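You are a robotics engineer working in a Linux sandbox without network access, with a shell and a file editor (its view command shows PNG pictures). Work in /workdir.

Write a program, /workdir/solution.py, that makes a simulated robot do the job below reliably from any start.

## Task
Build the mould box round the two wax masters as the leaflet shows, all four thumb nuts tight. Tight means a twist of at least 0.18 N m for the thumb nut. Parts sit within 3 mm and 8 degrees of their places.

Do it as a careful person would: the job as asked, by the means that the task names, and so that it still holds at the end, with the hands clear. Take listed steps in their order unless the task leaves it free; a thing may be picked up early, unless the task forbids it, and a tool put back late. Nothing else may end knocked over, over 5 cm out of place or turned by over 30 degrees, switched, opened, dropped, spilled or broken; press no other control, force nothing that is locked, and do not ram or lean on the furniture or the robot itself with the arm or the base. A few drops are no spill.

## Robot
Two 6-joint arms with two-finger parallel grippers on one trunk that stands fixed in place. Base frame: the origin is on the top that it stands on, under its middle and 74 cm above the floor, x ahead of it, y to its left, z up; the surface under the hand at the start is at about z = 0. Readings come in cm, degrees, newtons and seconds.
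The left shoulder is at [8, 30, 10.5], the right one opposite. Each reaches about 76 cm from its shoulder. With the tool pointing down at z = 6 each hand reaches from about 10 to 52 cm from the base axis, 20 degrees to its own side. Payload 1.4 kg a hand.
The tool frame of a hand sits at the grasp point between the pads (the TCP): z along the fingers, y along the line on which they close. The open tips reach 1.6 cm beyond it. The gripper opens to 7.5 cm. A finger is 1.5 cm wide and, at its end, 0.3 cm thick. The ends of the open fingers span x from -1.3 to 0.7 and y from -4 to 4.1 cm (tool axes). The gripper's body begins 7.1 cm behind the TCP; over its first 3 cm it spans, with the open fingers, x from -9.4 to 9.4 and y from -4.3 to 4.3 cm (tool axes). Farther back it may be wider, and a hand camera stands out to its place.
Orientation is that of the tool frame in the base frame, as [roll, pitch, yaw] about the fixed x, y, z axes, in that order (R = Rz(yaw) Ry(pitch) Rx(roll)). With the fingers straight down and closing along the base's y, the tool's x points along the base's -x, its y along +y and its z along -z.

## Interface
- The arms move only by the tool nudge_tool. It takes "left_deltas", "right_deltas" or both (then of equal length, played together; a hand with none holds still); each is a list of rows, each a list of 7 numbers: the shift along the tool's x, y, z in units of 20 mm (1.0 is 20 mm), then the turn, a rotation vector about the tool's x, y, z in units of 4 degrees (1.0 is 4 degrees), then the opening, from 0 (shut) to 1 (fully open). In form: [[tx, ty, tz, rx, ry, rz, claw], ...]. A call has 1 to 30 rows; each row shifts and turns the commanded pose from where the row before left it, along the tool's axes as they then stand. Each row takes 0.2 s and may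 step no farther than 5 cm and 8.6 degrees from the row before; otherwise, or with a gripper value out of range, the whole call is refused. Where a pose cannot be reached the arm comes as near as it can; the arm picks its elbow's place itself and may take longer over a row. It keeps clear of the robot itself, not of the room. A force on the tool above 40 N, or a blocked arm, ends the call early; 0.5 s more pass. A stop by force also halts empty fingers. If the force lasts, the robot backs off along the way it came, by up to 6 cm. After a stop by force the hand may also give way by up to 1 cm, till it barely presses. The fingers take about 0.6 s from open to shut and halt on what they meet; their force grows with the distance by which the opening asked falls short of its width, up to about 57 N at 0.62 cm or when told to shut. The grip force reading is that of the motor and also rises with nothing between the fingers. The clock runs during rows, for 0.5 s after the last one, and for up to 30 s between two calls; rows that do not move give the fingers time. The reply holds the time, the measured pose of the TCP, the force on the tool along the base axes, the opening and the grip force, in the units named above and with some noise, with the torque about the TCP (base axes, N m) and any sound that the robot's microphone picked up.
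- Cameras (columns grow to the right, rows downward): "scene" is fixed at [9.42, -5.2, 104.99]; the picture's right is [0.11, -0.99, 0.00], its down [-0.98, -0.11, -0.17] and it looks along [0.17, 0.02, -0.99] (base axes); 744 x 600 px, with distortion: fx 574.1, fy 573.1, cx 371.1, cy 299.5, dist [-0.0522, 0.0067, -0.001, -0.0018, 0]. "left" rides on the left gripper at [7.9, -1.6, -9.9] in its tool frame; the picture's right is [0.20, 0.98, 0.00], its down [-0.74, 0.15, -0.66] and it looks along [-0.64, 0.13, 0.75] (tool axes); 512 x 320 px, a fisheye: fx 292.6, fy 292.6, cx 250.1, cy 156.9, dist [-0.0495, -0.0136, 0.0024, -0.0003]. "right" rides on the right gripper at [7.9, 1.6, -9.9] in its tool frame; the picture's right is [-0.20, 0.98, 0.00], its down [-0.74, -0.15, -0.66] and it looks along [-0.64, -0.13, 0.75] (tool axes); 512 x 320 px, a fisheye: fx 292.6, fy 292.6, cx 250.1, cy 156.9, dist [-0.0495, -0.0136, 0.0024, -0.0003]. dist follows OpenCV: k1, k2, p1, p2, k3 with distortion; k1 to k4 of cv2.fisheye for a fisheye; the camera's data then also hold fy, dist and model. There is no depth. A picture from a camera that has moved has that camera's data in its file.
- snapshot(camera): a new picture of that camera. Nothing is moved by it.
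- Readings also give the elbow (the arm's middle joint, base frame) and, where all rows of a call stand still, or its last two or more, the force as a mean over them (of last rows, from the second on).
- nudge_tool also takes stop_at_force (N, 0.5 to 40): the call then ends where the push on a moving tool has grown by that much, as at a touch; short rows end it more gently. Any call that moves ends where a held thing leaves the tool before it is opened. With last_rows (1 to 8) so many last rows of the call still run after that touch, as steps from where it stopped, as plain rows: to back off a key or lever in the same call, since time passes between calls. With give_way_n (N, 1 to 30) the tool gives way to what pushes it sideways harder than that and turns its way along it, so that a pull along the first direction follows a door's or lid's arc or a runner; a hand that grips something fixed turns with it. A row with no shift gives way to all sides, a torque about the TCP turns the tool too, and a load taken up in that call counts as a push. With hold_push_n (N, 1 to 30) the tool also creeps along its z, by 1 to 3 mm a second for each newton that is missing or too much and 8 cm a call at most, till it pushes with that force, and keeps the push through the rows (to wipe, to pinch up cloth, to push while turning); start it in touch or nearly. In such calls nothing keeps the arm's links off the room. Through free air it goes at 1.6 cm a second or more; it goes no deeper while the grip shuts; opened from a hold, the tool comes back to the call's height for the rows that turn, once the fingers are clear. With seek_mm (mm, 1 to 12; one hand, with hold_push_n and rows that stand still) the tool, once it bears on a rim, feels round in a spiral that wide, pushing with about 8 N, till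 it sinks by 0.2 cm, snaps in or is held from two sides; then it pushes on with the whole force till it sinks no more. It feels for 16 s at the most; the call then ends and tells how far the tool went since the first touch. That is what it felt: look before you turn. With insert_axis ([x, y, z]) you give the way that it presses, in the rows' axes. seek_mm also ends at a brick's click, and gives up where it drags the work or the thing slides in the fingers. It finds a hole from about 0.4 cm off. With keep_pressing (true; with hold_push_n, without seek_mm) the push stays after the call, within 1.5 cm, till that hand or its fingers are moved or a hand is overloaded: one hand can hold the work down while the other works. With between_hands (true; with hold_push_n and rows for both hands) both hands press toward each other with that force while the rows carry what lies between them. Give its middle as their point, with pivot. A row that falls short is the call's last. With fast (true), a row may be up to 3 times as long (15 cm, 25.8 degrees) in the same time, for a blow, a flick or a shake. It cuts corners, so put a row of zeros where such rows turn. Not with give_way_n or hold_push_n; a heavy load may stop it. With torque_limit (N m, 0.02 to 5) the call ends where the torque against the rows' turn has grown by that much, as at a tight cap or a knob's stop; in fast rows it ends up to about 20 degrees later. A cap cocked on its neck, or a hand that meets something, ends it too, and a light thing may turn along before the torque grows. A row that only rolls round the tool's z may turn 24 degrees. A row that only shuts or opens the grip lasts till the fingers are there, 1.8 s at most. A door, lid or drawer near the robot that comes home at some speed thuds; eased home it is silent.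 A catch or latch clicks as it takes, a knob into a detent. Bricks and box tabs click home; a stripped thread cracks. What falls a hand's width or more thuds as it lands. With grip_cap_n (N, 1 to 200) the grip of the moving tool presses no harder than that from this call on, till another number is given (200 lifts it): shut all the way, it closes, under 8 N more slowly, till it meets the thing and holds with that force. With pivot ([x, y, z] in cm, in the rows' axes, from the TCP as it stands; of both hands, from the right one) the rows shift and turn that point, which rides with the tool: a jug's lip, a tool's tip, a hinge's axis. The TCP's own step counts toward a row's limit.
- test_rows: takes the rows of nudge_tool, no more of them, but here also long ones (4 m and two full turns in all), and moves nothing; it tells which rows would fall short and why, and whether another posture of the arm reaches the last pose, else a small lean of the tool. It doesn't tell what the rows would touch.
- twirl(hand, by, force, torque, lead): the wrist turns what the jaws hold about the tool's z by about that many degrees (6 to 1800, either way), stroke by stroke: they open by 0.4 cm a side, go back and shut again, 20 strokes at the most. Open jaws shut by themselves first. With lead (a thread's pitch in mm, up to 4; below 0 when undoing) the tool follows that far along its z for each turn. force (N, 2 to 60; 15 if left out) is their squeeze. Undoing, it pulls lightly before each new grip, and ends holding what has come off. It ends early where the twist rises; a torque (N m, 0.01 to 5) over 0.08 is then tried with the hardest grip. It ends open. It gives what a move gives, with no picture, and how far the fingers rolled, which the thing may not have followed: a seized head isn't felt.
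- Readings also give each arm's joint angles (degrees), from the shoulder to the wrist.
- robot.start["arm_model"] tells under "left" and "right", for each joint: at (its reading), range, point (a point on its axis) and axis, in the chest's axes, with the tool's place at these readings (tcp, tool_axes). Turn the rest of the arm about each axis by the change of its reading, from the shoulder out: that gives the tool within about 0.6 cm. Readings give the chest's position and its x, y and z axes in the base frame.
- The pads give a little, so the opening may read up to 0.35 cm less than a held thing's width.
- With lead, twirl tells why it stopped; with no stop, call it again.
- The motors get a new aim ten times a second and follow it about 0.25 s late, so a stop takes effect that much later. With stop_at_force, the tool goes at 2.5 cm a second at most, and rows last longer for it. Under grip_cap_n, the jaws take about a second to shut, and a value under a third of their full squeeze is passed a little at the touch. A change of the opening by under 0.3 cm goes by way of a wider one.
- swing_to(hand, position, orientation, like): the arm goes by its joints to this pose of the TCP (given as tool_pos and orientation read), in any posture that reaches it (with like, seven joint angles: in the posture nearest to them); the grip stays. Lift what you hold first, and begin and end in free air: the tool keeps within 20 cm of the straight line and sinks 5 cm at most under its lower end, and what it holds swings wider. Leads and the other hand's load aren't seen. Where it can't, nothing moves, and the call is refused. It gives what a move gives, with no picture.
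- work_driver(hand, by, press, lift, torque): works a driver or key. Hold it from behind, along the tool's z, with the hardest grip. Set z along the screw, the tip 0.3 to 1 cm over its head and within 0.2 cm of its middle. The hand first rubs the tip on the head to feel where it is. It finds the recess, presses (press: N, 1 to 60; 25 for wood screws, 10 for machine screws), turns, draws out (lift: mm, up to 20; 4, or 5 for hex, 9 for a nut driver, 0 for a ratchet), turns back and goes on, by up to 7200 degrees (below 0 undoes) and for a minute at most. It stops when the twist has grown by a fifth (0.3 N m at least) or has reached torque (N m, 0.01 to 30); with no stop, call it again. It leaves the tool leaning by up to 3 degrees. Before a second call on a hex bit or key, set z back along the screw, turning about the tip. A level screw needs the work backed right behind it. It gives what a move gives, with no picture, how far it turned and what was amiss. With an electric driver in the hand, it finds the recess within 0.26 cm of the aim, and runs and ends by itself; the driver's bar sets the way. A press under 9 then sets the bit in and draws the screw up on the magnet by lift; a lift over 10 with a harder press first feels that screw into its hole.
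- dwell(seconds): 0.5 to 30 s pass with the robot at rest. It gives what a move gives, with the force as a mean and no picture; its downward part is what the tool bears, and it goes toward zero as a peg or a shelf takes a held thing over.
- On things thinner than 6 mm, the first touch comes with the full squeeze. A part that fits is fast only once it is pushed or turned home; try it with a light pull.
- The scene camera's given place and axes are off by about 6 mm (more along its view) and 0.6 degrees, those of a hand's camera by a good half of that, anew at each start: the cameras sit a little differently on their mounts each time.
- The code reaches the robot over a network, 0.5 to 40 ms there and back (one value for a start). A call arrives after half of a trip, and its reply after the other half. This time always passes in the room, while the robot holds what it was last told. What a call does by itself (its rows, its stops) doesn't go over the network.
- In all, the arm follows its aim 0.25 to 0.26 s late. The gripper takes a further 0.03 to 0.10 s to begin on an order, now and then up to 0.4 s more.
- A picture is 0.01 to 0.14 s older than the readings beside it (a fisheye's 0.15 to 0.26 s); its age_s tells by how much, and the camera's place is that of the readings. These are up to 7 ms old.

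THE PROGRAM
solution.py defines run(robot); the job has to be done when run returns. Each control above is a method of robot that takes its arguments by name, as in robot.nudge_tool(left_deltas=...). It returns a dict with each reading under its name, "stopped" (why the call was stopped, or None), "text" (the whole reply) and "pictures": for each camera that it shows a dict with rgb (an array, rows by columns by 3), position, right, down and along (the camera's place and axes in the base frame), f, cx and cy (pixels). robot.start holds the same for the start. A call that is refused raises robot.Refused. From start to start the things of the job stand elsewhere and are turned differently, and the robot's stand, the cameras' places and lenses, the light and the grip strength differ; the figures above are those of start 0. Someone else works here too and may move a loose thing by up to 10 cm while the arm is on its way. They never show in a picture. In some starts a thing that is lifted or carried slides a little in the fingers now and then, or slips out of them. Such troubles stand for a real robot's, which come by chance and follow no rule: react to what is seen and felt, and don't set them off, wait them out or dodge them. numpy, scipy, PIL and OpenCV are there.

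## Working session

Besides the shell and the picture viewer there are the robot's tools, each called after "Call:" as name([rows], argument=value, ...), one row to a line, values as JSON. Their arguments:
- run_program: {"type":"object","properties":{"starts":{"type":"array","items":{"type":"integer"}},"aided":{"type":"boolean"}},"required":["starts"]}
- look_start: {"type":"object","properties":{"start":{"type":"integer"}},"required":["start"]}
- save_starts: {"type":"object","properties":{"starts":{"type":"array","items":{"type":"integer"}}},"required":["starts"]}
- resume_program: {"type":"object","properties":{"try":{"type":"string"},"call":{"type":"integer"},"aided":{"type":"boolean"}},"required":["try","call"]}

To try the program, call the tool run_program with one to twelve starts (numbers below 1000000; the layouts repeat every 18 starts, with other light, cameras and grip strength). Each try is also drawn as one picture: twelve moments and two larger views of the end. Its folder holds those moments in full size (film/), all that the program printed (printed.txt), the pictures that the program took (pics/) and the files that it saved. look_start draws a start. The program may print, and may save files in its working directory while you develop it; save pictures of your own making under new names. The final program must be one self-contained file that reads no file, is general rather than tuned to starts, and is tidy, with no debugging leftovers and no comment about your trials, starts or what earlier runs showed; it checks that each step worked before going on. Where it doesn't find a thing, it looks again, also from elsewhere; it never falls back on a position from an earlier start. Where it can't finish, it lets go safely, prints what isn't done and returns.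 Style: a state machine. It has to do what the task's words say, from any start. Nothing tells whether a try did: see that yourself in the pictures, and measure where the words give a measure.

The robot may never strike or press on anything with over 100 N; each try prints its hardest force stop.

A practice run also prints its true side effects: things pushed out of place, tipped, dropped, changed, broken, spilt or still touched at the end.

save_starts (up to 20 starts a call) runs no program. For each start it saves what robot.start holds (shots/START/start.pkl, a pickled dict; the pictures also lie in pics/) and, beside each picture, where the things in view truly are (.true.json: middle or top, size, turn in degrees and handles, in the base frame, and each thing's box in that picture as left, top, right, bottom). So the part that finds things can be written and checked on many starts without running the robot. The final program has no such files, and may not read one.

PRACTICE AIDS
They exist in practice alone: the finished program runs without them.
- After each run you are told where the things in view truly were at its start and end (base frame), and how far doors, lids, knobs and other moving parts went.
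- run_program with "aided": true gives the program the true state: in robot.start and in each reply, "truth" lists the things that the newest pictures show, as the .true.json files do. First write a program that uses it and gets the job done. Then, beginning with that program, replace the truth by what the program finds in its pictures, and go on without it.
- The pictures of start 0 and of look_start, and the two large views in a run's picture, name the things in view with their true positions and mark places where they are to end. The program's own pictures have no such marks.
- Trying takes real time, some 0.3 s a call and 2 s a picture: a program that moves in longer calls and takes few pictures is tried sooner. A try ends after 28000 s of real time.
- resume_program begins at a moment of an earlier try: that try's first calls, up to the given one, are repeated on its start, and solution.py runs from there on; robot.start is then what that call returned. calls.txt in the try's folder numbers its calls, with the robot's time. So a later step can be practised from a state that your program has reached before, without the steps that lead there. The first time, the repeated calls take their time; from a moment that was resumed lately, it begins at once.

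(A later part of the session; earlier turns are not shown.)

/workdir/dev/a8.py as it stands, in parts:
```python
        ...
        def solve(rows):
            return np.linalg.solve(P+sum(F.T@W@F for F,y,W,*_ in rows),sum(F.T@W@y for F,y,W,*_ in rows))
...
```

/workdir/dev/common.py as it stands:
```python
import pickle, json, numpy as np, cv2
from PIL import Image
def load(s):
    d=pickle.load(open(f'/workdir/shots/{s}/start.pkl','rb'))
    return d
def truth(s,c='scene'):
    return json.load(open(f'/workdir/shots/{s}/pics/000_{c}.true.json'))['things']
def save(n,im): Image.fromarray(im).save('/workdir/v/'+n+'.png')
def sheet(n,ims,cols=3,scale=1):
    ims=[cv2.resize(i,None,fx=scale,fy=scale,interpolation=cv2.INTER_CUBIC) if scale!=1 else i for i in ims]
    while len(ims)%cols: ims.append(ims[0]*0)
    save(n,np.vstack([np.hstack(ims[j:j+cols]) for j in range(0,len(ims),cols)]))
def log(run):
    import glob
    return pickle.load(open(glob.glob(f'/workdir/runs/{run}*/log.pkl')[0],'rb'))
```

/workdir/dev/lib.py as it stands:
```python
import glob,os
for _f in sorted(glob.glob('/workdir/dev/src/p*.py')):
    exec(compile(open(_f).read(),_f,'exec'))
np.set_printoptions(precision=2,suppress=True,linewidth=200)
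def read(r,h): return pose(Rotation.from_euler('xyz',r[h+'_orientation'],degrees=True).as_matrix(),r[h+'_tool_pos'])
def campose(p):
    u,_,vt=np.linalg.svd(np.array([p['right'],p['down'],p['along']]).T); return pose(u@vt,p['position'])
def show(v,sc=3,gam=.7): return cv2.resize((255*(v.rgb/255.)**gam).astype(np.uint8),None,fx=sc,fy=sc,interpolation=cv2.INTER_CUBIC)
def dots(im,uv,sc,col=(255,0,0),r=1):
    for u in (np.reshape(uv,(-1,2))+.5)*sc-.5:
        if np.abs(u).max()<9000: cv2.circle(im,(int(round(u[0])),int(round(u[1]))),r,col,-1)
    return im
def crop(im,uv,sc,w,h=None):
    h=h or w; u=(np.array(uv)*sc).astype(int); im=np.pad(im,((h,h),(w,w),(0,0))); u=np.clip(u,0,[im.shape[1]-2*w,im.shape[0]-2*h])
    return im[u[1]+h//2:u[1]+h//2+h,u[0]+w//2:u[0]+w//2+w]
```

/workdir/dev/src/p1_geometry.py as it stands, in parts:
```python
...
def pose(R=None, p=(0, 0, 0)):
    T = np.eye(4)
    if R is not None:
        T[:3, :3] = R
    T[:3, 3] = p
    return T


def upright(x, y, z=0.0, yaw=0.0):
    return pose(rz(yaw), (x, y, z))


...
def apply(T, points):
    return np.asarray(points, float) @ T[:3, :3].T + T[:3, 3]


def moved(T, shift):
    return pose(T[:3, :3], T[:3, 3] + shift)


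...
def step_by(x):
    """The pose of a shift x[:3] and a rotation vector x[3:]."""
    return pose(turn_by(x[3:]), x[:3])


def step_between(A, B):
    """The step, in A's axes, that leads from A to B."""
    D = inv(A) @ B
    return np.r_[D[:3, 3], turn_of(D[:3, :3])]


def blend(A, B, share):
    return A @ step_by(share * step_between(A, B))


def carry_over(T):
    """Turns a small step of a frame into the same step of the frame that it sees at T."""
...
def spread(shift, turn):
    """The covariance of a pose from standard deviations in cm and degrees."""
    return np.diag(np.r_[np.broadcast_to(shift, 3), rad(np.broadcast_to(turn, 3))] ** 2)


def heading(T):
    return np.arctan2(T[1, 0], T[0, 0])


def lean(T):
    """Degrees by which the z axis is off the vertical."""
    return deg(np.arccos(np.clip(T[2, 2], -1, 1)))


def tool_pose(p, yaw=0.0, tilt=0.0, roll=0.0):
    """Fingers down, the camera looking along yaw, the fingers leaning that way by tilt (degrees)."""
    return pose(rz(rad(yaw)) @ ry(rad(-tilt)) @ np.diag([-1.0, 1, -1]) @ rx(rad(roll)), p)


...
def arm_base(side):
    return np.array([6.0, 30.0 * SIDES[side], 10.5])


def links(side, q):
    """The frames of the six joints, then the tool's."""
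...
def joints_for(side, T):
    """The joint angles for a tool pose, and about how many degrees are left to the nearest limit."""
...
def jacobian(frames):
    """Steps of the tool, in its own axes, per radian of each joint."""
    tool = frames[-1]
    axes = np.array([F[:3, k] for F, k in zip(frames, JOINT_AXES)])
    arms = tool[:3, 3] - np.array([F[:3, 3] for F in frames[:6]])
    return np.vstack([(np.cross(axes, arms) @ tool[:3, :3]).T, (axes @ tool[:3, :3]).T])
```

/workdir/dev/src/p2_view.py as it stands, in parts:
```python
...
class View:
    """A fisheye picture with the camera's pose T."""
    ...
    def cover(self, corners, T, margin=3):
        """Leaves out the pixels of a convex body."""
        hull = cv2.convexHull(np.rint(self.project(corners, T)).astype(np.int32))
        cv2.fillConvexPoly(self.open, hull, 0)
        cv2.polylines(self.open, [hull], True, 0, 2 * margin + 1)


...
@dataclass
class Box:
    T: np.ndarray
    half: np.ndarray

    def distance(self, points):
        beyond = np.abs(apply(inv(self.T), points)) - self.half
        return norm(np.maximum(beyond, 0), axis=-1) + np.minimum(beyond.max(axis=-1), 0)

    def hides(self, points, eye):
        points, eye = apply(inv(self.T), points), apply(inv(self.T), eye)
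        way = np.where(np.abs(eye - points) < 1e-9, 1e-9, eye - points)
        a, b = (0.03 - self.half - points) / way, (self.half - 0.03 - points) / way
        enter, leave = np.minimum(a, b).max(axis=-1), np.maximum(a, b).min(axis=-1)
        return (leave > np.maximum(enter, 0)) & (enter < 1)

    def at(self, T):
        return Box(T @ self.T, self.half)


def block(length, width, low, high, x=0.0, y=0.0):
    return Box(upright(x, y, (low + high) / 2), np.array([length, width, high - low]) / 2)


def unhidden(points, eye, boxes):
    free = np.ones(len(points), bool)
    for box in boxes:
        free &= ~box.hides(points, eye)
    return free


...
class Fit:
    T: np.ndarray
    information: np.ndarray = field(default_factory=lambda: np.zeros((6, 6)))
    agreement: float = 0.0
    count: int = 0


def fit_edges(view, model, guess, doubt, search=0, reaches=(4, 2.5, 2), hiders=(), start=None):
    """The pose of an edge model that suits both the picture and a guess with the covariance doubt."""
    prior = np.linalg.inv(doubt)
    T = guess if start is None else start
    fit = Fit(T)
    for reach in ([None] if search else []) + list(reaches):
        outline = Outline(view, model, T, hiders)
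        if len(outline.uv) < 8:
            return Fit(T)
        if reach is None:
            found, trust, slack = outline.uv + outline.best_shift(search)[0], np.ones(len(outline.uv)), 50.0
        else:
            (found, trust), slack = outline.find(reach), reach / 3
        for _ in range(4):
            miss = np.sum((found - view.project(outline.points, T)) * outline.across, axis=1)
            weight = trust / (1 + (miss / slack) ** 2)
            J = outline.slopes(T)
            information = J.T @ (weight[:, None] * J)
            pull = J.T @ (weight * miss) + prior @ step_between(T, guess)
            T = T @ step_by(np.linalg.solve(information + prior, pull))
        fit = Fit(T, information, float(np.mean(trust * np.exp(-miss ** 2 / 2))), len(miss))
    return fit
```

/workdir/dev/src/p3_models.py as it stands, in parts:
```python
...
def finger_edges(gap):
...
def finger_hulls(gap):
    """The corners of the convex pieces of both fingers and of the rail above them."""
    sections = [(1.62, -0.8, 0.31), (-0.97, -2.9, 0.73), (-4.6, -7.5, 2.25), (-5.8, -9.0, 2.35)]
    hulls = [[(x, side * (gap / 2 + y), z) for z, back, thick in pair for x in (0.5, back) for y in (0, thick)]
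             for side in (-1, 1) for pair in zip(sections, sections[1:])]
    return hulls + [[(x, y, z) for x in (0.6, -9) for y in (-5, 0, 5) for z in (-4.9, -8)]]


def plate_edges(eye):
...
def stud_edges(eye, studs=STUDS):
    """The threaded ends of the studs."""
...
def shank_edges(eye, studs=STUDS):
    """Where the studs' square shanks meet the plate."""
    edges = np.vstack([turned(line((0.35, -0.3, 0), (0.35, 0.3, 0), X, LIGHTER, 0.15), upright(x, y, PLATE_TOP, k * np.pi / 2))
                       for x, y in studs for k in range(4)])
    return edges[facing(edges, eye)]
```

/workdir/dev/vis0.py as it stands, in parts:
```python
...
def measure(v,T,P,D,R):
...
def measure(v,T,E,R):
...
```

```bash
cd /workdir/dev; cat > src/p4_arm.py <<'E'


# ======================================================================================
# The arms: calibration against the plate, and motion in true poses
# ======================================================================================

MASSES = [(1, (0, 0, 13), 1.2), (2, (12, 0, 6), 0.9), (3, (4, 0, 0), 0.45), (4, (3, 0, 0), 0.4), (6, (-1, 0, -8), 0.75)]
FRICTION = rad([0.10, 0.22, 0.14, 0.18, 0.17, 0.17])
FULL_GAP = 7.5


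def gravity(frames):
    """The torques of the arm's weight on its joints, N m."""
    torque = np.zeros(6)
    for link, centre, mass in MASSES:
        centre = apply(frames[link], centre)
        for j in range(min(link + 1, 6)):
            axis, arm = frames[j][:3, JOINT_AXES[j]], centre - frames[j][:3, 3]
            torque[j] += 0.0981 * mass * (axis[1] * arm[0] - axis[0] * arm[1])
    return torque


class Calibration:
    """A Kalman filter for the plate's place and for how far each hand lies from its readings.

    An arm has six groups of six errors: its foot, its joints' zeros, their sag, their backlash,
    its tool, and a rest that holds only near the pose where it was seen."""

    REST = spread(0.04, 0.15)

    def __init__(self):
        means, variances = [], []
        for sign in SIDES.values():
            means += [np.r_[0, 0, 0, rad([0.3 * sign, -0.4, 0])], np.zeros(12),
                      rad([-0.1, -0.02, -0.02, -0.04, -0.04, -0.01]), np.zeros(12)]
            variances += [np.diag(spread(0.35, 0.4)), rad([1.0, 1.0, 1.0, 2.0, 2.2, 2.6]) ** 2,
                          rad([0.01, 0.1, 0.25, 0.6, 0.7, 0.3]) ** 2, np.full(6, rad(0.03) ** 2),
                          np.diag(spread(0.2, 0.3)), np.diag(self.REST)]
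        self.x = np.concatenate(means + [np.zeros(3)])
        self.P = np.diag(np.concatenate(variances + [np.zeros(3)]))

    @staticmethod
    def part(side):
        first = 36 * list(SIDES).index(side)
        return slice(first, first + 36)

    @property
    def plate(self):
        return upright(self.x[-3], self.x[-2], 0, self.x[-1])

    def guess_plate(self, T, shift, turn):
        self.x[-3:] = T[0, 3], T[1, 3], heading(T)
        self.P[-3:], self.P[:, -3:] = 0, 0
        self.doubt_plate(shift, turn)

    def doubt_plate(self, shift, turn):
        self.P[-3:, -3:] += np.diag([shift, shift, rad(turn)]) ** 2

    def forget(self, side, way):
        """Lets the rest fade after the hand has gone a way (cm)."""
        rest, keep = slice(self.part(side).stop - 6, self.part(side).stop), np.exp(-way / 15)
        self.x[rest] *= keep
        self.P[rest] *= keep
        self.P[:, rest] *= keep
        self.P[rest, rest] += (1 - keep ** 2) * self.REST

    def tool(self, side, q, play):
        foot, zero, sag, lash, tool, rest = self.x[self.part(side)].reshape(6, 6)
        base = pose(None, arm_base(side))
        frames = links(side, q + zero + sag * gravity(links(side, q)) + lash * play)
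        return base @ step_by(foot) @ inv(base) @ frames[-1] @ step_by(tool + rest)

    def tool_slopes(self, side, q, play):
        frames = links(side, q)
        J, H = jacobian(frames), np.zeros((6, len(self.x)))
        H[:, self.part(side)] = np.hstack([carry_over(moved(frames[-1], -arm_base(side))), J, J * gravity(frames),
                                           J * play, np.eye(6), np.eye(6)])
        return H

    def plate_seen(self, side, q, play):
        """The plate in the tool's frame, and its steps per error."""
        T = inv(self.tool(side, q, play)) @ self.plate
        H = -carry_over(T) @ self.tool_slopes(side, q, play)
        H[:2, -3:-1], H[5, -1] = self.plate[:2, :2].T, 1
        return T, H

    def learn(self, side, q, play, measure):
        """Takes in a picture. measure(T) gives its information and pull on the plate at T in the tool's frame."""
        before = self.x.copy()
        for _ in range(3):
            T, H = self.plate_seen(side, q, play)
            information, pull = measure(T)
            gain = self.P @ H.T @ np.linalg.inv(information @ H @ self.P @ H.T + np.eye(6))
            self.x = before + gain @ (pull + information @ H @ (self.x - before))
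        P = self.P - gain @ information @ H @ self.P
        self.P = (P + P.T) / 2


def eased(count):
    """Shares of a way for so many rows, slow at both ends."""
    return (1 - np.cos(np.pi * np.arange(1, count + 1) / count)) / 2


def straight(A, B, pace=2.0):
    """Poses from A to B along a line, at pace cm a row at most."""
    way = step_between(A, B)
    count = int(np.ceil(1.57 * max(norm(way[:3]) / pace, deg(norm(way[3:])) / 7, 0.1)))
    return [A @ step_by(share * way) for share in eased(count)]


class Arm:
    def __init__(self, robot, side, calibration):
        self.robot, self.side, self.calibration = robot, side, calibration
        self.play, self.way, self.claw = np.zeros(6), np.zeros(6), 1.0
        self.q = joints_for(side, self.pose_in(robot.start))[0]
        self.take(robot.start)
        self.command = self.read
        self.mount = inv(self.read) @ self.camera_in(robot.start["pictures"][side])

    def pose_in(self, reply):
        angles = reply[self.side + "_orientation"]
        return pose(Rotation.from_euler("xyz", angles, degrees=True).as_matrix(), reply[self.side + "_tool_pos"])

    @staticmethod
    def camera_in(picture):
        axes = np.array([picture["right"], picture["down"], picture["along"]]).T
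        return pose(Rotation.from_matrix(axes).as_matrix(), picture["position"])

    def take(self, reply, passed=()):
        """Takes over a reply's readings; passed are the joint angles that led there."""
        self.reply, self.read, self.gap = reply, self.pose_in(reply), reply[self.side + "_finger_gap"]
        q, before = joints_for(self.side, self.read)[0], self.q
        self.calibration.forget(self.side, 30 * np.abs(q - before).max())
        for step in passed:
            before = np.where(np.abs(step - q) > rad(0.7), step, before)
        self.q, self.play = q, np.clip(self.play + (q - before) / rad(0.15), -1, 1)

    def adopt(self, reply):
        """Takes over the readings of a call that left the command wherever the hand got to."""
        self.take(reply)
        self.command, self.way = self.read, np.zeros(6)
        return reply

    @property
    def T(self):
        return self.calibration.tool(self.side, self.q, self.play)

    def joints(self, T, rounds=3):
        """The readings at which the tool is truly at T, and the degrees left to the nearest limit."""
        read = T
        for _ in range(rounds):
            q = joints_for(self.side, read)[0]
            read = links(self.side, q)[-1] @ inv(self.calibration.tool(self.side, q, self.play)) @ T
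        return joints_for(self.side, read)

    def row_to(self, command):
        step = step_between(self.command, command)
        self.command = command
        return [*(step[:3] / 2).tolist(), *(deg(step[3:]) / 4).tolist(), self.claw]

    def send(self, commands, passed=(), **options):
        """Plays commanded poses. Returns why the call was stopped, or None."""
        rows = [self.row_to(command) for command in commands]
        reply = self.robot.nudge_tool(**{self.side + "_deltas": rows}, **options)
        self.take(reply, passed)
        if reply["stopped"] or "hold_push_n" in options:
            self.adopt(reply)
        return reply["stopped"]

    def follow(self, path, rest=1, **options):
        """Goes through joint angles, leading each joint by its friction. Returns why it was stopped, or None."""
        commands, before = [], self.q
        for q in path:
            self.way, before = np.clip(self.way + (q - before) / rad(0.2), -1, 1), q
            goal = links(self.side, q + FRICTION * self.way)[-1]
            last = commands[-1] if commands else self.command
            step = step_between(last, goal)
            count = int(max(norm(step[:3]) / 4.5, deg(norm(step[3:])) / 8.2)) + 1
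            commands += [blend(last, goal, (k + 1) / count) for k in range(count)]
        commands += commands[-1:] * rest
        for first in range(0, len(commands), 30):
            stopped = self.send(commands[first:first + 30], path if first + 30 >= len(commands) else (), **options)
            if stopped:
                return stopped
        return None

    def slide(self, T, pace=2.0, **options):
        """Moves the tool along a line to the true pose T."""
        return self.follow([self.joints(P)[0] for P in straight(self.T, T, pace)], **options)

    def settle(self, T, point=(0, 0, 0), within=0.04, tries=4):
        """Works the joints out of their friction till a point of the tool lies as it does at T."""
        for _ in range(tries):
            if norm(apply(self.T, point) - apply(T, point)) < within and deg(norm(step_between(self.T, T)[3:])) < 0.4:
                return True
            miss = self.joints(T)[0] - self.q
            pull = joints_for(self.side, self.command)[0] - self.q
            off = np.abs(miss) > rad([0.025, 0.025, 0.025, 0.06, 0.06, 0.1])
            way = np.where(off, np.sign(miss), 0)
            pull = np.where(off, miss + way * np.where(way == self.way, np.maximum(pull * way, 0), FRICTION), pull)
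            self.way = np.where(off, way, self.way)
            command = links(self.side, self.q + np.clip(pull, -rad(3), rad(3)))[-1]
            self.send([blend(self.command, command, 0.5), command, command])
        return False

    def set_gap(self, gap, **options):
        self.claw = float(np.clip(gap / FULL_GAP, 0, 1))
        return self.send([self.command] * 2, **options)

    def picture(self):
        return self.robot.snapshot(camera=self.side)["pictures"][self.side]

    def view(self):
        view = View(self.picture(), self.T @ self.mount)
        for hull in finger_hulls(self.gap):
            view.cover(hull, self.T)
        return view

    def find_mount(self):
        """Finds where the camera sits from the outline of the open fingers."""
        seen = inv(self.mount)
        A = carry_over(seen)
        fit = fit_edges(View(self.picture(), np.eye(4)), finger_edges(self.gap), seen, A @ spread(0.35, 0.3) @ A.T,
                        search=12, reaches=(5, 3, 2, 2))
        if fit.agreement > 0.7:
            self.mount = inv(fit.T)
        return fit.agreement > 0.7
E
python - <<'E'
import sys; sys.path.insert(0,'/workdir/dev')
from common import *
d=load(0); print(d.keys()); print({k:(v if k!='rgb' else v.shape) for k,v in d['pictures']['left'].items()})
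E
```

```text
dict_keys(['stopped', 'text', 'clock', 'left_tool_pos', 'left_orientation', 'left_ft_force', 'left_ft_torque', 'left_finger_gap', 'left_grasp_force', 'left_joint angles', 'left_elbow', 'right_tool_pos', 'right_orientation', 'right_ft_force', 'right_ft_torque', 'right_finger_gap', 'right_grasp_force', 'right_joint angles', 'right_elbow', 'chest position', 'chest axes', 'pictures', 'arm_model'])
{'position': array([32.12, 28.12, 21.2 ]), 'right': array([-2.044e-01,  9.789e-01, -3.000e-04]), 'down': array([0.7503, 0.1568, 0.6423]), 'along': array([ 0.6288,  0.131 , -0.7664]), 'f': 292.6, 'cx': 250.1, 'cy': 156.9, 'fy': 292.6, 'dist': array([-0.0495, -0.0136,  0.0024, -0.0003]), 'model': 'fisheye', 'age_s': 0.204, 'rgb': (320, 512, 3)}
```

```bash
cd /workdir/dev; python - <<'E'
from common import *
L=[e for e in log('004') if 'pic' in e]
print([(i,e['tag']) for i,e in enumerate(L)])
L5=[e for e in log('005') if 'pic' in e]
print([(i,e['tag']) for i,e in enumerate(L5)])
E
```

```text
[(0, 'claw'), (1, 'claw'), (2, 'claw'), (3, 'claw'), (4, 'claw'), (5, 'claw'), (6, 'plate'), (7, 'plate'), (8, 'plate'), (9, 'plate'), (10, 'plate'), (11, 'plate'), (12, 'plate'), (13, 'plate'), (14, 'plate'), (15, 'plate'), (16, 'plate'), (17, 'plate'), (18, 'plate'), (19, 'plate'), (20, 'plate'), (21, 'step'), (22, 'step'), (23, 'step'), (24, 'step'), (25, 'step'), (26, 'step'), (27, 'step'), (28, 'step'), (29, 'step'), (30, 'step'), (31, 'step'), (32, 'step'), (33, 'step'), (34, 'step'), (35, 'step'), (36, 'step'), (37, 'step'), (38, 'step'), (39, 'step'), (40, 'step'), (41, 'step'), (42, 'step'), (43, 'step'), (44, 'step'), (45, 'claw'), (46, 'claw'), (47, 'claw'), (48, 'claw'), (49, 'left'), (50, 'left'), (51, 'left'), (52, 'left'), (53, 'left'), (54, 'left'), (55, 'left'),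 (56, 'left'), (57, 'left'), (58, 'left'), (59, 'left'), (60, 'left')]
[(0, 'grip'), (1, 'grip'), (2, 'grip'), (3, 'grip'), (4, 'grip'), (5, 'grip'), (6, 'grip'), (7, 'grip'), (8, 'grip'), (9, 'grip'), (10, 'wall'), (11, 'wall'), (12, 'wall'), (13, 'wall'), (14, 'wall'), (15, 'wall'), (16, 'wall'), (17, 'wall'), (18, 'wall'), (19, 'wall'), (20, 'wall'), (21, 'wall'), (22, 'wall')]
```

```bash
cd /workdir/dev; python - <<'E'
import re
s=open('src/p2_view.py').read()
s=s.replace('''class Box:
    T: np.ndarray
    half: np.ndarray

    def distance(self, points):
        beyond = np.abs(apply(inv(self.T), points)) - self.half
        return''','''class Box:
    T: np.ndarray
    half: np.ndarray
    round: bool = False

    def distance(self, points):
        points = np.abs(apply(inv(self.T), points))
        if self.round:
            points = np.stack([norm(points[..., :2], axis=-1), 0 * points[..., 1], points[..., 2]], -1)
        beyond = points - self.half
        return''')
s=s.replace('''        return Box(T @ self.T, self.half)
''','''        return Box(T @ self.T, self.half, self.round)

    def points(self, pitch=1.0):
        axes = [np.linspace(-h, h, int(2 * h / pitch) + 2) for h in self.half]
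        points = np.stack(np.meshgrid(*axes), -1).reshape(-1, 3)
        if self.round:
            points[:, :2] *= np.minimum(1, self.half[0] / (norm(points[:, :2], axis=1, keepdims=True) + 1e-9))
        return apply(self.T, points)
''')
s=s.replace('''def unhidden(''','''def drum(diameter, low, high, x=0.0, y=0.0):
    return Box(upright(x, y, (low + high) / 2), np.array([diameter, diameter, high - low]) / 2, True)


def unhidden(''')
open('src/p2_view.py','w').write(s)
E
cat > src/p5_plan.py <<'E'


# ======================================================================================
# The kinds of things, and how they are gripped
# ======================================================================================

@dataclass(eq=False)
class Kind:
    name: str
    boxes: list
    folds: int = 2                  # in so many turns about its z it is the same
    holds: list = ()                # poses of the tool in its frame, each with a cost
    width: float = 0.0              # between the pads
    room: float = 2.0               # by which the fingers stand wider on the way in
    squeeze: float = 30.0
    rise: float = 7.5               # above its seat, where it clears what it is put on


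@dataclass(eq=False)
class Thing:
    kind: Kind
    T: np.ndarray

    @property
    def boxes(self):
        return [box.at(self.T) for box in self.kind.boxes]


def holds_at(places, tilts, best):
    return [(tool_pose(p, yaw, tilt), cost + abs(tilt - best) / 25) for p, yaw, cost in places for tilt in tilts]


def wall_kind(name, length):
    places = [((x, 0, 4.1), 0, abs(x) / 3) for x in (0, -1.2)]
    return Kind(name, [block(length, 0.4, 0, 4.4)], 2, holds_at(places, (0, 10, 20, 30, 40), 15), 0.4, 1.6, 40, 5.4)


def frame_kind():
    bars = [block(14.4, 2.2, 0, 0.8, 0, y) for y in (4.1, -4.1)] + [block(2.2, 10.4, 0, 0.8, x, 0) for x in (6.1, -6.1)]
    places = [((x, y, 1.0), 0, abs(x) / 3) for x in (0, -2) for y in (4.1, -4.1)]
    places += [((x, 0, 1.0), 90, 0.6) for x in (6.1, -6.1)]
    return Kind("frame", bars, 2, holds_at(places, (0, 10, 20, 30, 40), 15), 2.2, 1.6, 50, 3.0)


TILTS = (0, 10, 20, 30, 38, 45)
POST = Kind("post", [block(2.2, 2.2, 0, 4.5)], 4, holds_at([((0, 0, 3.6), 0, 0), ((0, 0, 2.6), 0, 0.4)], TILTS, 10), 2.2)
ROSE = Kind("rose", [drum(3.7, 0, 2.6)], 24, holds_at([((0, 0, 2.2), 0, 0)], TILTS, 10), 3.6, squeeze=15)
DAISY = Kind("daisy", [drum(3.8, 0, 2.2)], 24, holds_at([((0, 0, 2.1), 0, 0)], TILTS, 10), 3.7, squeeze=15)
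NUT = Kind("nut", [drum(2.5, 0, 1.6)], 24, holds_at([((0, 0, 1.9), 0, 0)], TILTS, 0), 2.5, squeeze=20, rise=2.5)
LONG_WALL, SHORT_WALL = wall_kind("long wall", 10.5), wall_kind("short wall", 6.5)
FRAME = frame_kind()


# ======================================================================================
# Planning
# ======================================================================================

def hand_points(side, gap):
    """Points on the surface of the gripper and of its camera, in the tool's frame."""
    points = []
    for z in (1.62, 1.2, 0.6, 0, -0.6, -1.2, -1.9, -2.6, -3.3, -4, -4.7):
        back = np.interp(z, (-4.6, -3.5, -2.2, 1.4, 1.62), (-9, -6, -4, -0.8, -0.3))
        thick = np.interp(z, (-4.6, -0.97, 1.62), (2.25, 0.73, 0.31))
        points += [(x, sign * (gap / 2 + y), z) for x in np.linspace(back, 0.5, int((0.5 - back) / 0.8) + 2)
                   for sign in (-1, 1) for y in (0, thick)]
    points += [(x, y, -5.5) for x in np.linspace(-9.4, 0.6, 10) for y in np.linspace(-4.6, 4.6, 9)]
    points += [(x, y, z) for x in (-9.4, -4.4, 0.6) for y in (-4.6, 0, 4.6) for z in (-8, -11, -15, -20)]
    camera = Box(pose(None, (8.6, -1.6 * SIDES[side], -10.6)), np.full(3, 1.6)).points(1.6)
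    return np.vstack([points, camera, [(x, -0.2 * x * SIDES[side], -10.5) for x in (2, 3.5, 5, 6.5)]])


def clearance(points, boxes):
    """The least distance of points from boxes and from the table, up to 3 cm."""
    low, high = points.min(axis=0) - 3, points.max(axis=0) + 3
    least = min(3.0, points[:, 2].min() + 0.5)
    for box in boxes:
        extent = np.abs(box.T[:3, :3]) @ box.half
        if np.all(box.T[:3, 3] + extent > low) and np.all(box.T[:3, 3] - extent < high):
            least = min(least, box.distance(points).min())
    return least


def backed(T, way):
    return T @ pose(None, (0, 0, -way))


def strain(side, poses, hand, boxes):
    """A cost for how near the poses come to the joints' limits and to the boxes; infinite if too near."""
    margin = 15.0
    for T in poses:
        margin = min(margin, joints_for(side, T)[1])
        if margin < 3:
            return np.inf
    room = min(clearance(apply(T, hand), boxes) for T in poses)
    return np.inf if room < 0.15 else 6 / margin + 0.5 / min(room, 1.5)


def ways_to(q0, q1):
    """Ways between two postures, first the straight one, then ever higher and nearer arcs."""
    share = np.linspace(0, 1, 41)[:, None]
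    level = q0 + (q1 - q0) * (1 - np.cos(np.pi * share)) / 2
    for shoulder, elbow in ((0, 0), (4, 0), (8, 0), (13, 0), (20, 8), (30, 20), (45, 35)):
        arc = level + np.sin(np.pi * share) * rad([0, -shoulder, elbow, 0, 0, 0])
        yield np.clip(arc, JOINT_LOW + 0.01, JOINT_HIGH - 0.01)


def paced(side, way, pace=4.0):
    """Joint angles along a way, one set a row."""
    tools = [links(side, q)[-1] for q in way]
    steps = np.array([step_between(A, B) for A, B in zip(tools, tools[1:])])
    rows = np.r_[0, np.cumsum(np.maximum(norm(steps[:, :3], axis=1) / pace, deg(norm(steps[:, 3:], axis=1)) / 7.5) + 1e-6)]
    speed = np.minimum(1, np.minimum(*[np.arange(1, int(rows[-1]) + 5)[::k] for k in (1, -1)]) / 3.5)
    at = np.cumsum(speed) / speed.sum() * rows[-1]
    return np.array([np.interp(at, rows, joint) for joint in way.T]).T


def way_between(arm, T, points, boxes, wanted=1.2):
    """Joint angles on which the points of the tool's frame reach the pose T clear of the boxes, or None."""
    goal, margin = arm.joints(T)
    if margin < 0:
        return None

    def room(q):
        return clearance(apply(arm.calibration.tool(arm.side, q, arm.play), points), boxes)

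    ends = np.linspace(0, 1, 41)
    need = np.minimum(wanted, np.minimum(room(arm.q) - 0.1 + 4 * ends, room(goal) - 0.1 + 4 * ends[::-1]))
    for way in ways_to(arm.q, goal):
        if all(room(q) >= least for q, least in zip(way, need)):
            return paced(arm.side, way)
    return None
E
cat > b1.py <<'E'
from common import *
from lib import *
import time
def kind_of(n):
    for k,K in (('rose',ROSE),('daisy',DAISY),('post',POST),('nut',NUT),('long',LONG_WALL),('short',SHORT_WALL)):
        if k in n: return K
    if n=='blue top frame': return FRAME
def things(s):
    T={}
    for c in ('scene','left','right'):
        for t in truth(s,c): T[(t['name'],tuple(t['centre']))]=t
    out=[]
    for t in T.values():
        K=kind_of(t['name']); P=upright(*t['centre'][:2],t['foot_top_z'][0],rad(t['yaw']))
        if K: out.append(Thing(K,P))
        elif t['name']=='wall rest': out.append(Thing(Kind('rest',[block(13,16.5,0,1.8)]),P))
    return out
if __name__=='__main__':
  # placements over the plate's range
  for cx,cy in ((32.5,-17),(32.5,-5.5),(32.5,0),(32.5,4.5),(32.5,8)):
    P=upright(cx,cy); B=[b.at(P) for b in PLATE_BOXES]
    ms=[drum(3.8,1.2,3.8,*p).at(P) for p in PINS]; ps=[block(2.2,2.2,1.2,5.7,*p).at(P) for p in STUDS]
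    print('plate',cx,cy)
    for K,seats,bx in ((POST,[upright(*p,1.2) for p in STUDS],ms),(LONG_WALL,[upright(x,0,1.2,np.pi/2) for x in(4,-4)],ms+ps),(SHORT_WALL,[upright(0,y,1.2) for y in(6,-6)],ms+ps),(FRAME,[upright(0,0,5.7,np.pi/2)],ps),(NUT,[upright(*p,6.5) for p in STUDS],[])):
        line_=K.name
        for S in seats:
            line_+=' |'
            for h in SIDES:
                hand=hand_points(h,K.width+.8); ok=set()
                bb=[b for b in B+bx if K in (LONG_WALL,SHORT_WALL,FRAME) or norm(b.T[:2,3]-(P@S)[:2,3])>.1]
                for G,c in (K.holds if K is not NUT else K.holds[:1]):
                    for k in range(K.folds):
                        T=P@S@pose(rz(2*np.pi*k/K.folds))@G
                        if strain(h,[moved(T,K.rise*Z),T],hand,bb)<9: ok.add(round(180-lean(G)) if K is not NUT else k)
                line_+=' %s:%s'%(h[0],('%d-%d'%(min(ok),max(ok)) if K is not NUT else len(ok)) if ok else '--')
        print('  ',line_)
E
time python b1.py
```

```text
plate 32.5 -17
   post | l:30-45 r:0-45 | l:-- r:0-45 | l:20-45 r:0-45 | l:-- r:0-45
   long wall | l:40-40 r:0-40 | l:30-40 r:0-40
   short wall | l:20-40 r:0-40 | l:-- r:0-40
   frame | l:20-40 r:0-40
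   nut | l:-- r:16 | l:-- r:17 | l:-- r:16 | l:-- r:17
plate 32.5 -5.5
   post | l:10-45 r:10-45 | l:30-45 r:0-45 | l:0-45 r:0-45 | l:20-45 r:0-45
   long wall | l:20-40 r:0-40 | l:10-40 r:0-40
   short wall | l:0-40 r:0-40 | l:30-40 r:0-40
   frame | l:0-40 r:0-40
   nut | l:5 r:6 | l:-- r:17 | l:16 r:16 | l:-- r:16
plate 32.5 0
   post | l:0-45 r:20-45 | l:20-45 r:0-45 | l:0-45 r:10-45 | l:10-45 r:0-45
   long wall | l:10-40 r:10-40 | l:0-40 r:0-40
   short wall | l:0-40 r:10-40 | l:10-40 r:0-40
   frame | l:0-40 r:0-40
   nut | l:16 r:-- | l:-- r:16 | l:17 r:5 | l:5 r:17
plate 32.5 4.5
   post | l:0-45 r:30-45 | l:10-45 r:10-45 | l:0-45 r:20-45 | l:0-45 r:0-45
   long wall | l:0-40 r:10-40 | l:0-40 r:10-40
   short wall | l:0-40 r:20-40 | l:0-40 r:0-40
   frame | l:0-40 r:0-40
   nut | l:16 r:-- | l:3 r:7 | l:16 r:-- | l:16 r:16
plate 32.5 8
   post | l:0-45 r:45-45 | l:10-45 r:10-45 | l:0-45 r:20-45 | l:0-45 r:0-45
   long wall | l:0-40 r:20-40 | l:0-40 r:10-40
   short wall | l:0-40 r:40-40 | l:0-40 r:0-40
   frame | l:0-40 r:0-40
   nut | l:16 r:-- | l:7 r:3 | l:16 r:-- | l:16 r:14
real	0m2.440s
user	0m2.460s
sys	0m0.060s
```

```bash
cd /workdir/dev; python - <<'E'
s=open('src/p2_view.py').read()
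s=s.replace('''    agreement: float = 0.0
    count: int = 0
''','''    pull: np.ndarray = field(default_factory=lambda: np.zeros(6))
    agreement: float = 0.0
    count: int = 0
''')
s=s.replace('''            information = J.T @ (weight[:, None] * J)
            pull = J.T @ (weight * miss) + prior @ step_between(T, guess)
            T = T @ step_by(np.linalg.solve(information + prior, pull))
        fit = Fit(T, information, float(np.mean(trust * np.exp(-miss ** 2 / 2))), len(miss))
''','''            information, pull = J.T @ (weight[:, None] * J), J.T @ (weight * miss)
            step = np.linalg.solve(information + prior, pull + prior @ step_between(T, guess))
            T = T @ step_by(step)
        fit = Fit(T, information, pull - information @ step, float(np.mean(trust * np.exp(-miss ** 2 / 2))), len(miss))
''')
open('src/p2_view.py','w').write(s)
s=open('src/p4_arm.py').read()
a=s.index('    def learn(');b=s.index('def eased')
s=s[:a]+'''    def plate_doubt(self, side, q, play):
        H = self.plate_seen(side, q, play)[1]
        return H @ self.P @ H.T

    def learn(self, side, q, play, fit):
        """Takes in a fit of the plate, made with the tool where this calibration had it."""
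        before, seen = self.x.copy(), inv(self.tool(side, q, play)) @ fit.T
        information = fit.information / 3
        for _ in range(3):
            T, H = self.plate_seen(side, q, play)
            pull = fit.pull / 3 + information @ (step_between(T, seen) + H @ (self.x - before))
            gain = self.P @ H.T @ np.linalg.inv(information @ H @ self.P @ H.T + np.eye(6))
            self.x = before + gain @ pull
        P = self.P - gain @ information @ H @ self.P
        self.P = (P + P.T) / 2


'''+s[b:]
open('src/p4_arm.py','w').write(s)
E
cat > rec.py <<'E'
"""development only: wraps the robot and logs every call"""
import pickle,numpy as np
class Rec:
    def __init__(s,robot): s.r=robot; s.start=robot.start; s.Refused=robot.Refused; s.log=[]; s.tag=''; s.job=None; s.loud=True
    def __getattr__(s,n):
        f=getattr(s.r,n)
        def g(**k):
            r=f(**k); e=dict(n=len(s.log)+1,call=n,args=k,r=r,tag=s.tag); s.log.append(e)
            if n=='snapshot' and s.job is not None and k['camera'] in s.job.arms:
                a=s.job.arms[k['camera']]; e.update(pic=r['pictures'][a.side],h=a.side,T=a.T,mount=a.mount,gap=a.gap,q=a.q,play=a.play,plate=s.job.calibration.plate)
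            if n!='snapshot' and s.loud:
                extra=[l for l in r['text'].split('\n') if not any(l.startswith(p) for p in ('clock','left_','right_','chest','left joints','right joints'))]
                if r.get('stopped') or extra: print('  >>',len(s.log),str(r.get('stopped'))[:150],'|',' '.join(extra)[:400])
            return r
        return g
    def dump(s,**k): pickle.dump(s.log,open('log.pkl','wb')); pickle.dump(k,open('state.pkl','wb'))
E
cat > exp.py <<'E'
from common import *
from lib import *
from b1 import things
from rec import Rec
FIXED=[block(8,8,0,100),block(9,20,0,0.6,6,30),block(9,20,0,.6,6,-30),drum(11,0,12,6,30),drum(11,0,12,6,-30),block(200,10,0,100,0,60)]
def viewpoint(target,yaw,tilt,distance,off=26):
    R=tool_pose((0,0,0),yaw,tilt)[:3,:3]
    return pose(R,target-R@(np.array([7.9,0,-9.9])+distance*np.array([-np.sin(rad(off)),0,np.cos(rad(off))])))
class J:
    def __init__(s,robot,start,plate):
        s.robot=Rec(robot); s.robot.job=s; s.calibration=Calibration(); s.calibration.guess_plate(upright(*plate),.01,.01)
        s.arms={h:Arm(s.robot,h,s.calibration) for h in SIDES}; s.things=things(start); s.placed=[]; s.held={h:None for h in SIDES}
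    def boxes(s,but=()):
        return FIXED+[b.at(s.calibration.plate) for b in PLATE_BOXES]+[b for t in s.things if t not in but for b in t.boxes]
    def travel(s,a,T):
        pts=hand_points(a.side,a.gap); H=s.held[a.side]
        if H: pts=np.vstack([pts]+[b.at(H.T).points() for b in H.kind.boxes])
        w=way_between(a,T,pts,s.boxes())
        if w is None: raise Exception('no way')
        return a.follow(w,rest=2)
    def sight(s,a,search=0,model=None,hiders=()):
        v=a.view(); c=s.calibration; H=s.held[a.side]
        if H:
            for b in H.kind.boxes: v.cover(b.points(9),a.T@H.T)
        full=model or (lambda eye: np.vstack([plate_edges(eye),stud_edges(eye)]+([] if any(t.kind is POST for t in s.placed) else [shank_edges(eye)])))
        T0=a.T; f=fit_edges(v,full,c.plate,c.plate_doubt(a.side,a.q,a.play)*4,search=search,reaches=(10,7,5,3,2,2) if search else (4,3,2,2),hiders=[b for t in s.things for b in t.boxes])
        if f.agreement>.55: c.learn(a.side,a.q,a.play,f)
        d=a.T[:3,3]-T0[:3,3]
        print('  sight %.2f n%d'%(f.agreement,f.count),d,deg(step_between(T0,a.T)[3:]))
        return v
    def calibrate(s,a,n=6):
        s.robot.tag='mount'; print('mount',a.find_mount(),a.mount[:3,3]); c=s.calibration; s.robot.tag='cal'
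        C=[viewpoint(c.plate[:3,3]+Z,yaw,tilt,d) for yaw in range(-150,151,20) for tilt in (0,12,24,36) for d in (21,26)]
        C=[(T,a.joints(T)[0]) for T in C if T[2,3]>11.5 and a.joints(T)[1]>5]
        for k in range(n):
            T,q=max(C,key=lambda e:np.linalg.slogdet(c.plate_doubt(a.side,e[1],a.play))[1]-(8 if k==0 else 1)*np.abs(e[1]-a.q).max())
            s.travel(a,T); s.sight(a,24 if k<4 else 10)
    def park(s,a): s.travel(a,tool_pose((26,36*SIDES[a.side],17),0,12))
    def options(s,a,t,G,seat=False):
        K=t.kind; out=[]; bx=s.boxes([t])
        for k in range(K.folds):
            P=t.T@pose(rz(2*np.pi*k/K.folds)); T=P@G
            if seat: cost=strain(a.side,[moved(T,K.rise*Z),T],hand_points(a.side,K.width+.8),[b for b in bx if norm(b.T[:2,3]-P[:2,3])>.2])
            else: cost=strain(a.side,[T,backed(T,6),backed(T,3),moved(backed(T,4),2*Z)],hand_points(a.side,K.width+K.room),bx)
            out.append((cost+.2*abs(joints_for(a.side,T)[0][5]),P))
        return min(out,key=lambda e:e[0])
    def plan(s,a,t,seat):
        best=(np.inf,)
        for G,c in t.kind.holds:
            c1,P1=s.options(a,t,G)
            if c1==np.inf: continue
            c2,P2=s.options(a,Thing(t.kind,seat),G,True) if seat is not None else (0,None)
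            if c+c1+c2<best[0]: best=(c+c1+c2,G,P1,P2)
        return best
def miss(a,T): 
    return np.r_[a.T[:3,3]-T[:3,3],deg(T[:3,:3]@step_between(T,a.T)[3:])]
E
cat > ../solution.py <<'E'
import sys; sys.path.insert(0,'/workdir/dev')
from exp import *
def run(robot):
    j=J(robot,0,(32.5,-5.5)); L,R=j.arms['left'],j.arms['right']
    try:
        for a in (L,R): j.calibrate(a); j.park(a)
        for a,K,i in ((R,ROSE,0),(R,DAISY,0),(R,SHORT_WALL,1),(R,LONG_WALL,0),(L,POST,0),(L,POST,1),(L,NUT,0),(L,NUT,3),(L,FRAME,0)):
            t=[t for t in j.things if t.kind is K][i]; cost,G,P,_=j.plan(a,t,None); T=P@G
            print(K.name,'%.1f'%cost,180-lean(G)); j.robot.tag=K.name
            a.set_gap(K.width+K.room); j.travel(a,backed(T,6)); m=miss(a,backed(T,6)); a.picture()
            a.slide(backed(T,3)); a.picture(); a.slide(T); m2=miss(a,T); n=len(j.robot.log); a.settle(T); print('  ',m,m2,len(j.robot.log)-n,miss(a,T)[:3]); a.picture()
            if K in (ROSE,DAISY): 
                a.slide(backed(T,6))
                for yaw,tilt in ((-30,0),(30,20),(90,10)):
                    V=viewpoint(t.T[:3,3]+Z,yaw+45,tilt,17)
                    if a.joints(V)[1]>3: j.travel(a,V); a.picture()
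            else: a.slide(backed(T,6))
            if K is LONG_WALL: j.park(a)
    finally: j.robot.dump(x=j.calibration.x)
E
```

```text
(no output)
```

Call:
run_program(starts=[0])

```text
start 0: the program crashed; ended at 94 s after 58 calls; force stops 0; side effects: none; picture: runs/007_start0/film.png
truly, at the start (base frame, cm): red master rose middle [17.4, -8.1, 1.3], turned -2.0 degrees; yellow master daisy middle [12.5, -15.7, 1.1], turned 34.0 degrees; grooved post middle [17.3, 9.1, 2.3], turned -145.0 degrees; grooved post middle [45.5, 30.2, 2.3], turned -26.0 degrees; grooved post middle [21.4, 17.2, 2.3], turned 58.0 degrees; grooved post middle [33.0, 22.6, 2.3], turned 36.0 degrees; long amber wall middle [49.4, -28.6, 3.0], turned -95.0 degrees; long amber wall middle [45.2, -28.2, 3.0], turned -95.0 degrees; short amber wall middle [41.0, -27.8, 3.0], turned -95.0 degrees; short amber wall middle [36.8, -27.4, 3.0], turned -95.0 degrees; blue top frame middle [48.6, 5.7, 1.6], turned -89.0 degrees; thumb nut middle [25.0, 30.7, 0.8], turned 26.0 degrees; thumb nut middle [14.0, 21.5, 0.8], turned 131.0 degrees; thumb nut middle [28.6, 7.4, 0.8], turned -34.0 degrees; thumb nut middle [32.4, 14.2, 0.8], turned -156.0 degrees; wall rest middle [43.1, -28.0, 0.9], turned -95.0 degrees
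truly, at the end (base frame, cm): red master rose middle [17.4, -8.1, 1.3], turned -2.0 degrees; yellow master daisy middle [12.5, -15.7, 1.1], turned 34.0 degrees; grooved post middle [17.3, 9.1, 2.3], turned -145.0 degrees; grooved post middle [45.5, 30.2, 2.3], turned -26.0 degrees; grooved post middle [21.4, 17.2, 2.3], turned 58.0 degrees; grooved post middle [33.0, 22.6, 2.3], turned 36.0 degrees; long amber wall middle [49.4, -28.6, 3.0], turned -95.0 degrees; long amber wall middle [45.2, -28.2, 3.0], turned -95.0 degrees; short amber wall middle [41.0, -27.8, 3.0], turned -95.0 degrees; short amber wall middle [36.8, -27.4, 3.0], turned -95.0 degrees; blue top frame middle [48.6, 5.7, 1.6], turned -89.0 degrees; thumb nut middle [25.0, 30.7, 0.8], turned 26.0 degrees; thumb nut middle [14.0, 21.5, 0.8], turned 131.0 degrees; thumb nut middle [28.6, 7.4, 0.8], turned -34.0 degrees; thumb nut middle [32.4, 14.2, 0.8], turned -156.0 degrees; mould box plate middle [32.5, -5.5, 4.1], turned -90.0 degrees
mount True [  8.23  -1.71 -10.5 ]
  sight 0.78 n236 [-0.11  0.04 -0.28] [-0.75 -0.3   1.36]
  sight 0.85 n225 [-0.37 -0.26 -0.36] [-0.04  0.28  0.06]
  sight 0.76 n210 [ 0.05 -0.18  0.11] [ 0.12 -0.17 -0.06]
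  sight 0.81 n233 [-0.05 -0.03 -0.01] [-0.07 -0.03 -0.03]
  sight 0.85 n228 [ 0.03 -0.03 -0.02] [ 0.03 -0.05  0.  ]
  sight 0.80 n176 [-0.01 -0.01  0.02] [-0.1  -0.03 -0.03]
mount True [ 7.65  1.43 -9.31]
  sight 0.86 n222 [-0.42 -0.44 -0.49] [-2.32 -0.21  3.23]
  sight 0.82 n234 [-0.23  0.22 -0.22] [ 0.16  0.17 -0.01]
  sight 0.82 n233 [-0.08 -0.01 -0.09] [ 0.02  0.07 -0.04]
  sight 0.80 n242 [0.05 0.02 0.05] [-0.19 -0.05  0.09]
  sight 0.83 n225 [ 0.04 -0.05 -0.04] [ 0.03 -0.05  0.12]
  sight 0.82 n232 [ 0.   -0.01 -0.03] [-0.03 -0.01 -0.11]
rose 0.9 10.000000000000028
   [ 0.08 -0.14 -0.    0.06  0.06 -0.53] [ 0.02 -0.08  0.08  0.24 -0.04 -0.24] 4 [ 0.02 -0.03 -0.  ]
daisy 1.0 10.000000000000028
   [-0.07 -0.03  0.06  0.27  0.08  0.2 ] [ 0.04 -0.19 -0.11 -0.13  0.01  0.01] 2 [ 0.01 -0.01 -0.02]
Traceback (most recent call last):
  File "solution.py", line 16, in run
    if a.joints(V)[1]>3: j.travel(a,V); a.picture()
                         ~~~~~~~~^^^^^
  File "/workdir/dev/exp.py", line 19, in travel
    if w is None: raise Exception('no way')
                  ^^^^^^^^^^^^^^^^^^^^^^^^^
Exception: no way
```

```bash
cd /workdir; python - <<'E'
s=open('solution.py').read()
s=s.replace("if a.joints(V)[1]>3: j.travel","if a.joints(V)[1]>3 and clearance(apply(V,hand_points(a.side,a.gap)),j.boxes())>1: j.travel")
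open('solution.py','w').write(s)
s=open('dev/exp.py').read()
s=s.replace("        print('  sight","        if s.robot.tag!='cal': print('  sight")
open('dev/exp.py','w').write(s)
E
```

```text
(no output)
```

Call:
run_program(starts=[0])

```text
start 0: the program crashed; ended at 111 s after 69 calls; force stops 0; side effects: none; picture: runs/008_start0/film.png
truly, at the start (base frame, cm): red master rose middle [17.4, -8.1, 1.3], turned -2.0 degrees; yellow master daisy middle [12.5, -15.7, 1.1], turned 34.0 degrees; grooved post middle [17.3, 9.1, 2.3], turned -145.0 degrees; grooved post middle [45.5, 30.2, 2.3], turned -26.0 degrees; grooved post middle [21.4, 17.2, 2.3], turned 58.0 degrees; grooved post middle [33.0, 22.6, 2.3], turned 36.0 degrees; long amber wall middle [49.4, -28.6, 3.0], turned -95.0 degrees; long amber wall middle [45.2, -28.2, 3.0], turned -95.0 degrees; short amber wall middle [41.0, -27.8, 3.0], turned -95.0 degrees; short amber wall middle [36.8, -27.4, 3.0], turned -95.0 degrees; blue top frame middle [48.6, 5.7, 1.6], turned -89.0 degrees; thumb nut middle [25.0, 30.7, 0.8], turned 26.0 degrees; thumb nut middle [14.0, 21.5, 0.8], turned 131.0 degrees; thumb nut middle [28.6, 7.4, 0.8], turned -34.0 degrees; thumb nut middle [32.4, 14.2, 0.8], turned -156.0 degrees; wall rest middle [43.1, -28.0, 0.9], turned -95.0 degrees
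truly, at the end (base frame, cm): red master rose middle [17.4, -8.1, 1.3], turned -2.0 degrees; yellow master daisy middle [12.5, -15.7, 1.1], turned 34.0 degrees; grooved post middle [17.3, 9.1, 2.3], turned -145.0 degrees; grooved post middle [45.5, 30.2, 2.3], turned -26.0 degrees; grooved post middle [21.4, 17.2, 2.3], turned 58.0 degrees; grooved post middle [33.0, 22.6, 2.3], turned 36.0 degrees; long amber wall middle [49.4, -28.6, 3.0], turned -95.0 degrees; long amber wall middle [45.2, -28.2, 3.0], turned -95.0 degrees; short amber wall middle [41.0, -27.8, 3.0], turned -95.0 degrees; short amber wall middle [36.8, -27.4, 3.0], turned -95.0 degrees; blue top frame middle [48.6, 5.7, 1.6], turned -89.0 degrees; thumb nut middle [25.0, 30.7, 0.8], turned 26.0 degrees; thumb nut middle [14.0, 21.5, 0.8], turned 131.0 degrees; thumb nut middle [28.6, 7.4, 0.8], turned -34.0 degrees; thumb nut middle [32.4, 14.2, 0.8], turned -156.0 degrees; mould box plate middle [32.5, -5.5, 4.1], turned -90.0 degrees
mount True [  8.23  -1.71 -10.5 ]
mount True [ 7.65  1.43 -9.31]
rose 0.9 10.000000000000028
   [ 0.08 -0.24 -0.14 -0.19  0.18 -0.46] [-0.   -0.1   0.01  0.01 -0.05 -0.1 ] 2 [-0.02  0.01 -0.02]
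daisy 1.0 10.000000000000028
   [-0.14  0.02 -0.08  0.14 -0.04  0.04] [-0.07  0.   -0.05 -0.13  0.09 -0.32] 4 [-0.1   0.   -0.08]
  >> 59 None | right hand out of reach, approached as far as the arm can: row 8 (row 8: the arm would meet the robot's body; short by 0.1 cm and 3.0 degrees)
short wall 1.2 10.000000000000028
  >> 62 None | right hand out of reach, approached as far as the arm can: row 13 (row 13: the arm would meet the robot's body; short by 1.5 cm and 2.0 degrees)
  >> 64 None | right hand out of reach, approached as far as the arm can: row 8 (row 8: joint 6 at its end (1 is at the shoulder); short by 0.7 cm and 3.0 degrees)
  >> 67 None | right hand out of reach, approached as far as the arm can: row 1 (row 1: joint 6 at its end (1 is at the shoulder); short by 0.4 cm and 3.0 degrees)
  >> 68 None | right hand out of reach, approached as far as the arm can: row 14 (row 14: the arm would meet the robot's body; short by 0.7 cm and 4.0 degrees)
Traceback (most recent call last):
  File "solution.py", line 11, in run
    a.slide(backed(T,3)); a.picture(); a.slide(T); m2=miss(a,T); n=len(j.robot.log); a.settle(T); print('  ',m,m2,len(j.robot.log)-n,miss(a,T)[:3]); a.picture()
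                                                                                     ~~~~~~~~^^^
  File "/workdir/dev/src/p4_arm.py", line 208, in settle
    self.send([blend(self.command, command, 0.5), command, command])
    ~~~~~~~~~^^^^^^^^^^^^^^^^^^^^^^^^^^^^^^^^^^^^^^^^^^^^^^^^^^^^^^^
  File "/workdir/dev/src/p4_arm.py", line 169, in send
    reply = self.robot.nudge_tool(**{self.side + "_deltas": rows}, **options)
  File "/workdir/dev/rec.py", line 8, in g
    r=f(**k); e=dict(n=len(s.log)+1,call=n,args=k,r=r,tag=s.tag); s.log.append(e)
Refused: row 1 steps farther than a row can; nothing moved
```

```bash
cd /workdir/dev; python - <<'E'
from common import *
from lib import *
L=log('008'); prev=None
for e in L:
    if e['call']=='nudge_tool' and 'right_deltas' in e['args']:
        if e['n']>=53:
            C=read(prev,'right'); rows=e['args']['right_deltas']; print(e['n'],e['tag'],len(rows),e['r']['right_tool_pos'],e['r']['right_joint angles'])
            if e['n']==59:
              for i,r in enumerate(rows):
                C=C@step_by(np.r_[np.array(r[:3])*2,rad(4)*np.array(r[3:6])]); q=joints_for('right',C)[0]
                print('    ',i+1,C[:3,3],deg(q),apply(C,(8.6,1.6,-10.6)))
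    prev=e['r']
print(L[58]['r']['text'])
E
```

```text
53 daisy 3 [13.03, -15.1, 2.62] [64.9, -21.8, 0.0, 143.9, 48.0, 97.0, 27.5]
54 daisy 3 [13.04, -15.23, 2.48] [64.3, -21.3, 0.0, 143.9, 48.0, 96.7, 27.1]Traceback (most recent call last):
  File "<stdin>", line 7, in <module>
  File "/workdir/dev/lib.py", line 5, in read
    def read(r,h): return pose(Rotation.from_euler('xyz',r[h+'_orientation'],degrees=True).as_matrix(),r[h+'_tool_pos'])
                                                         ~^^^^^^^^^^^^^^^^^^
KeyError: 'right_orientation'
```

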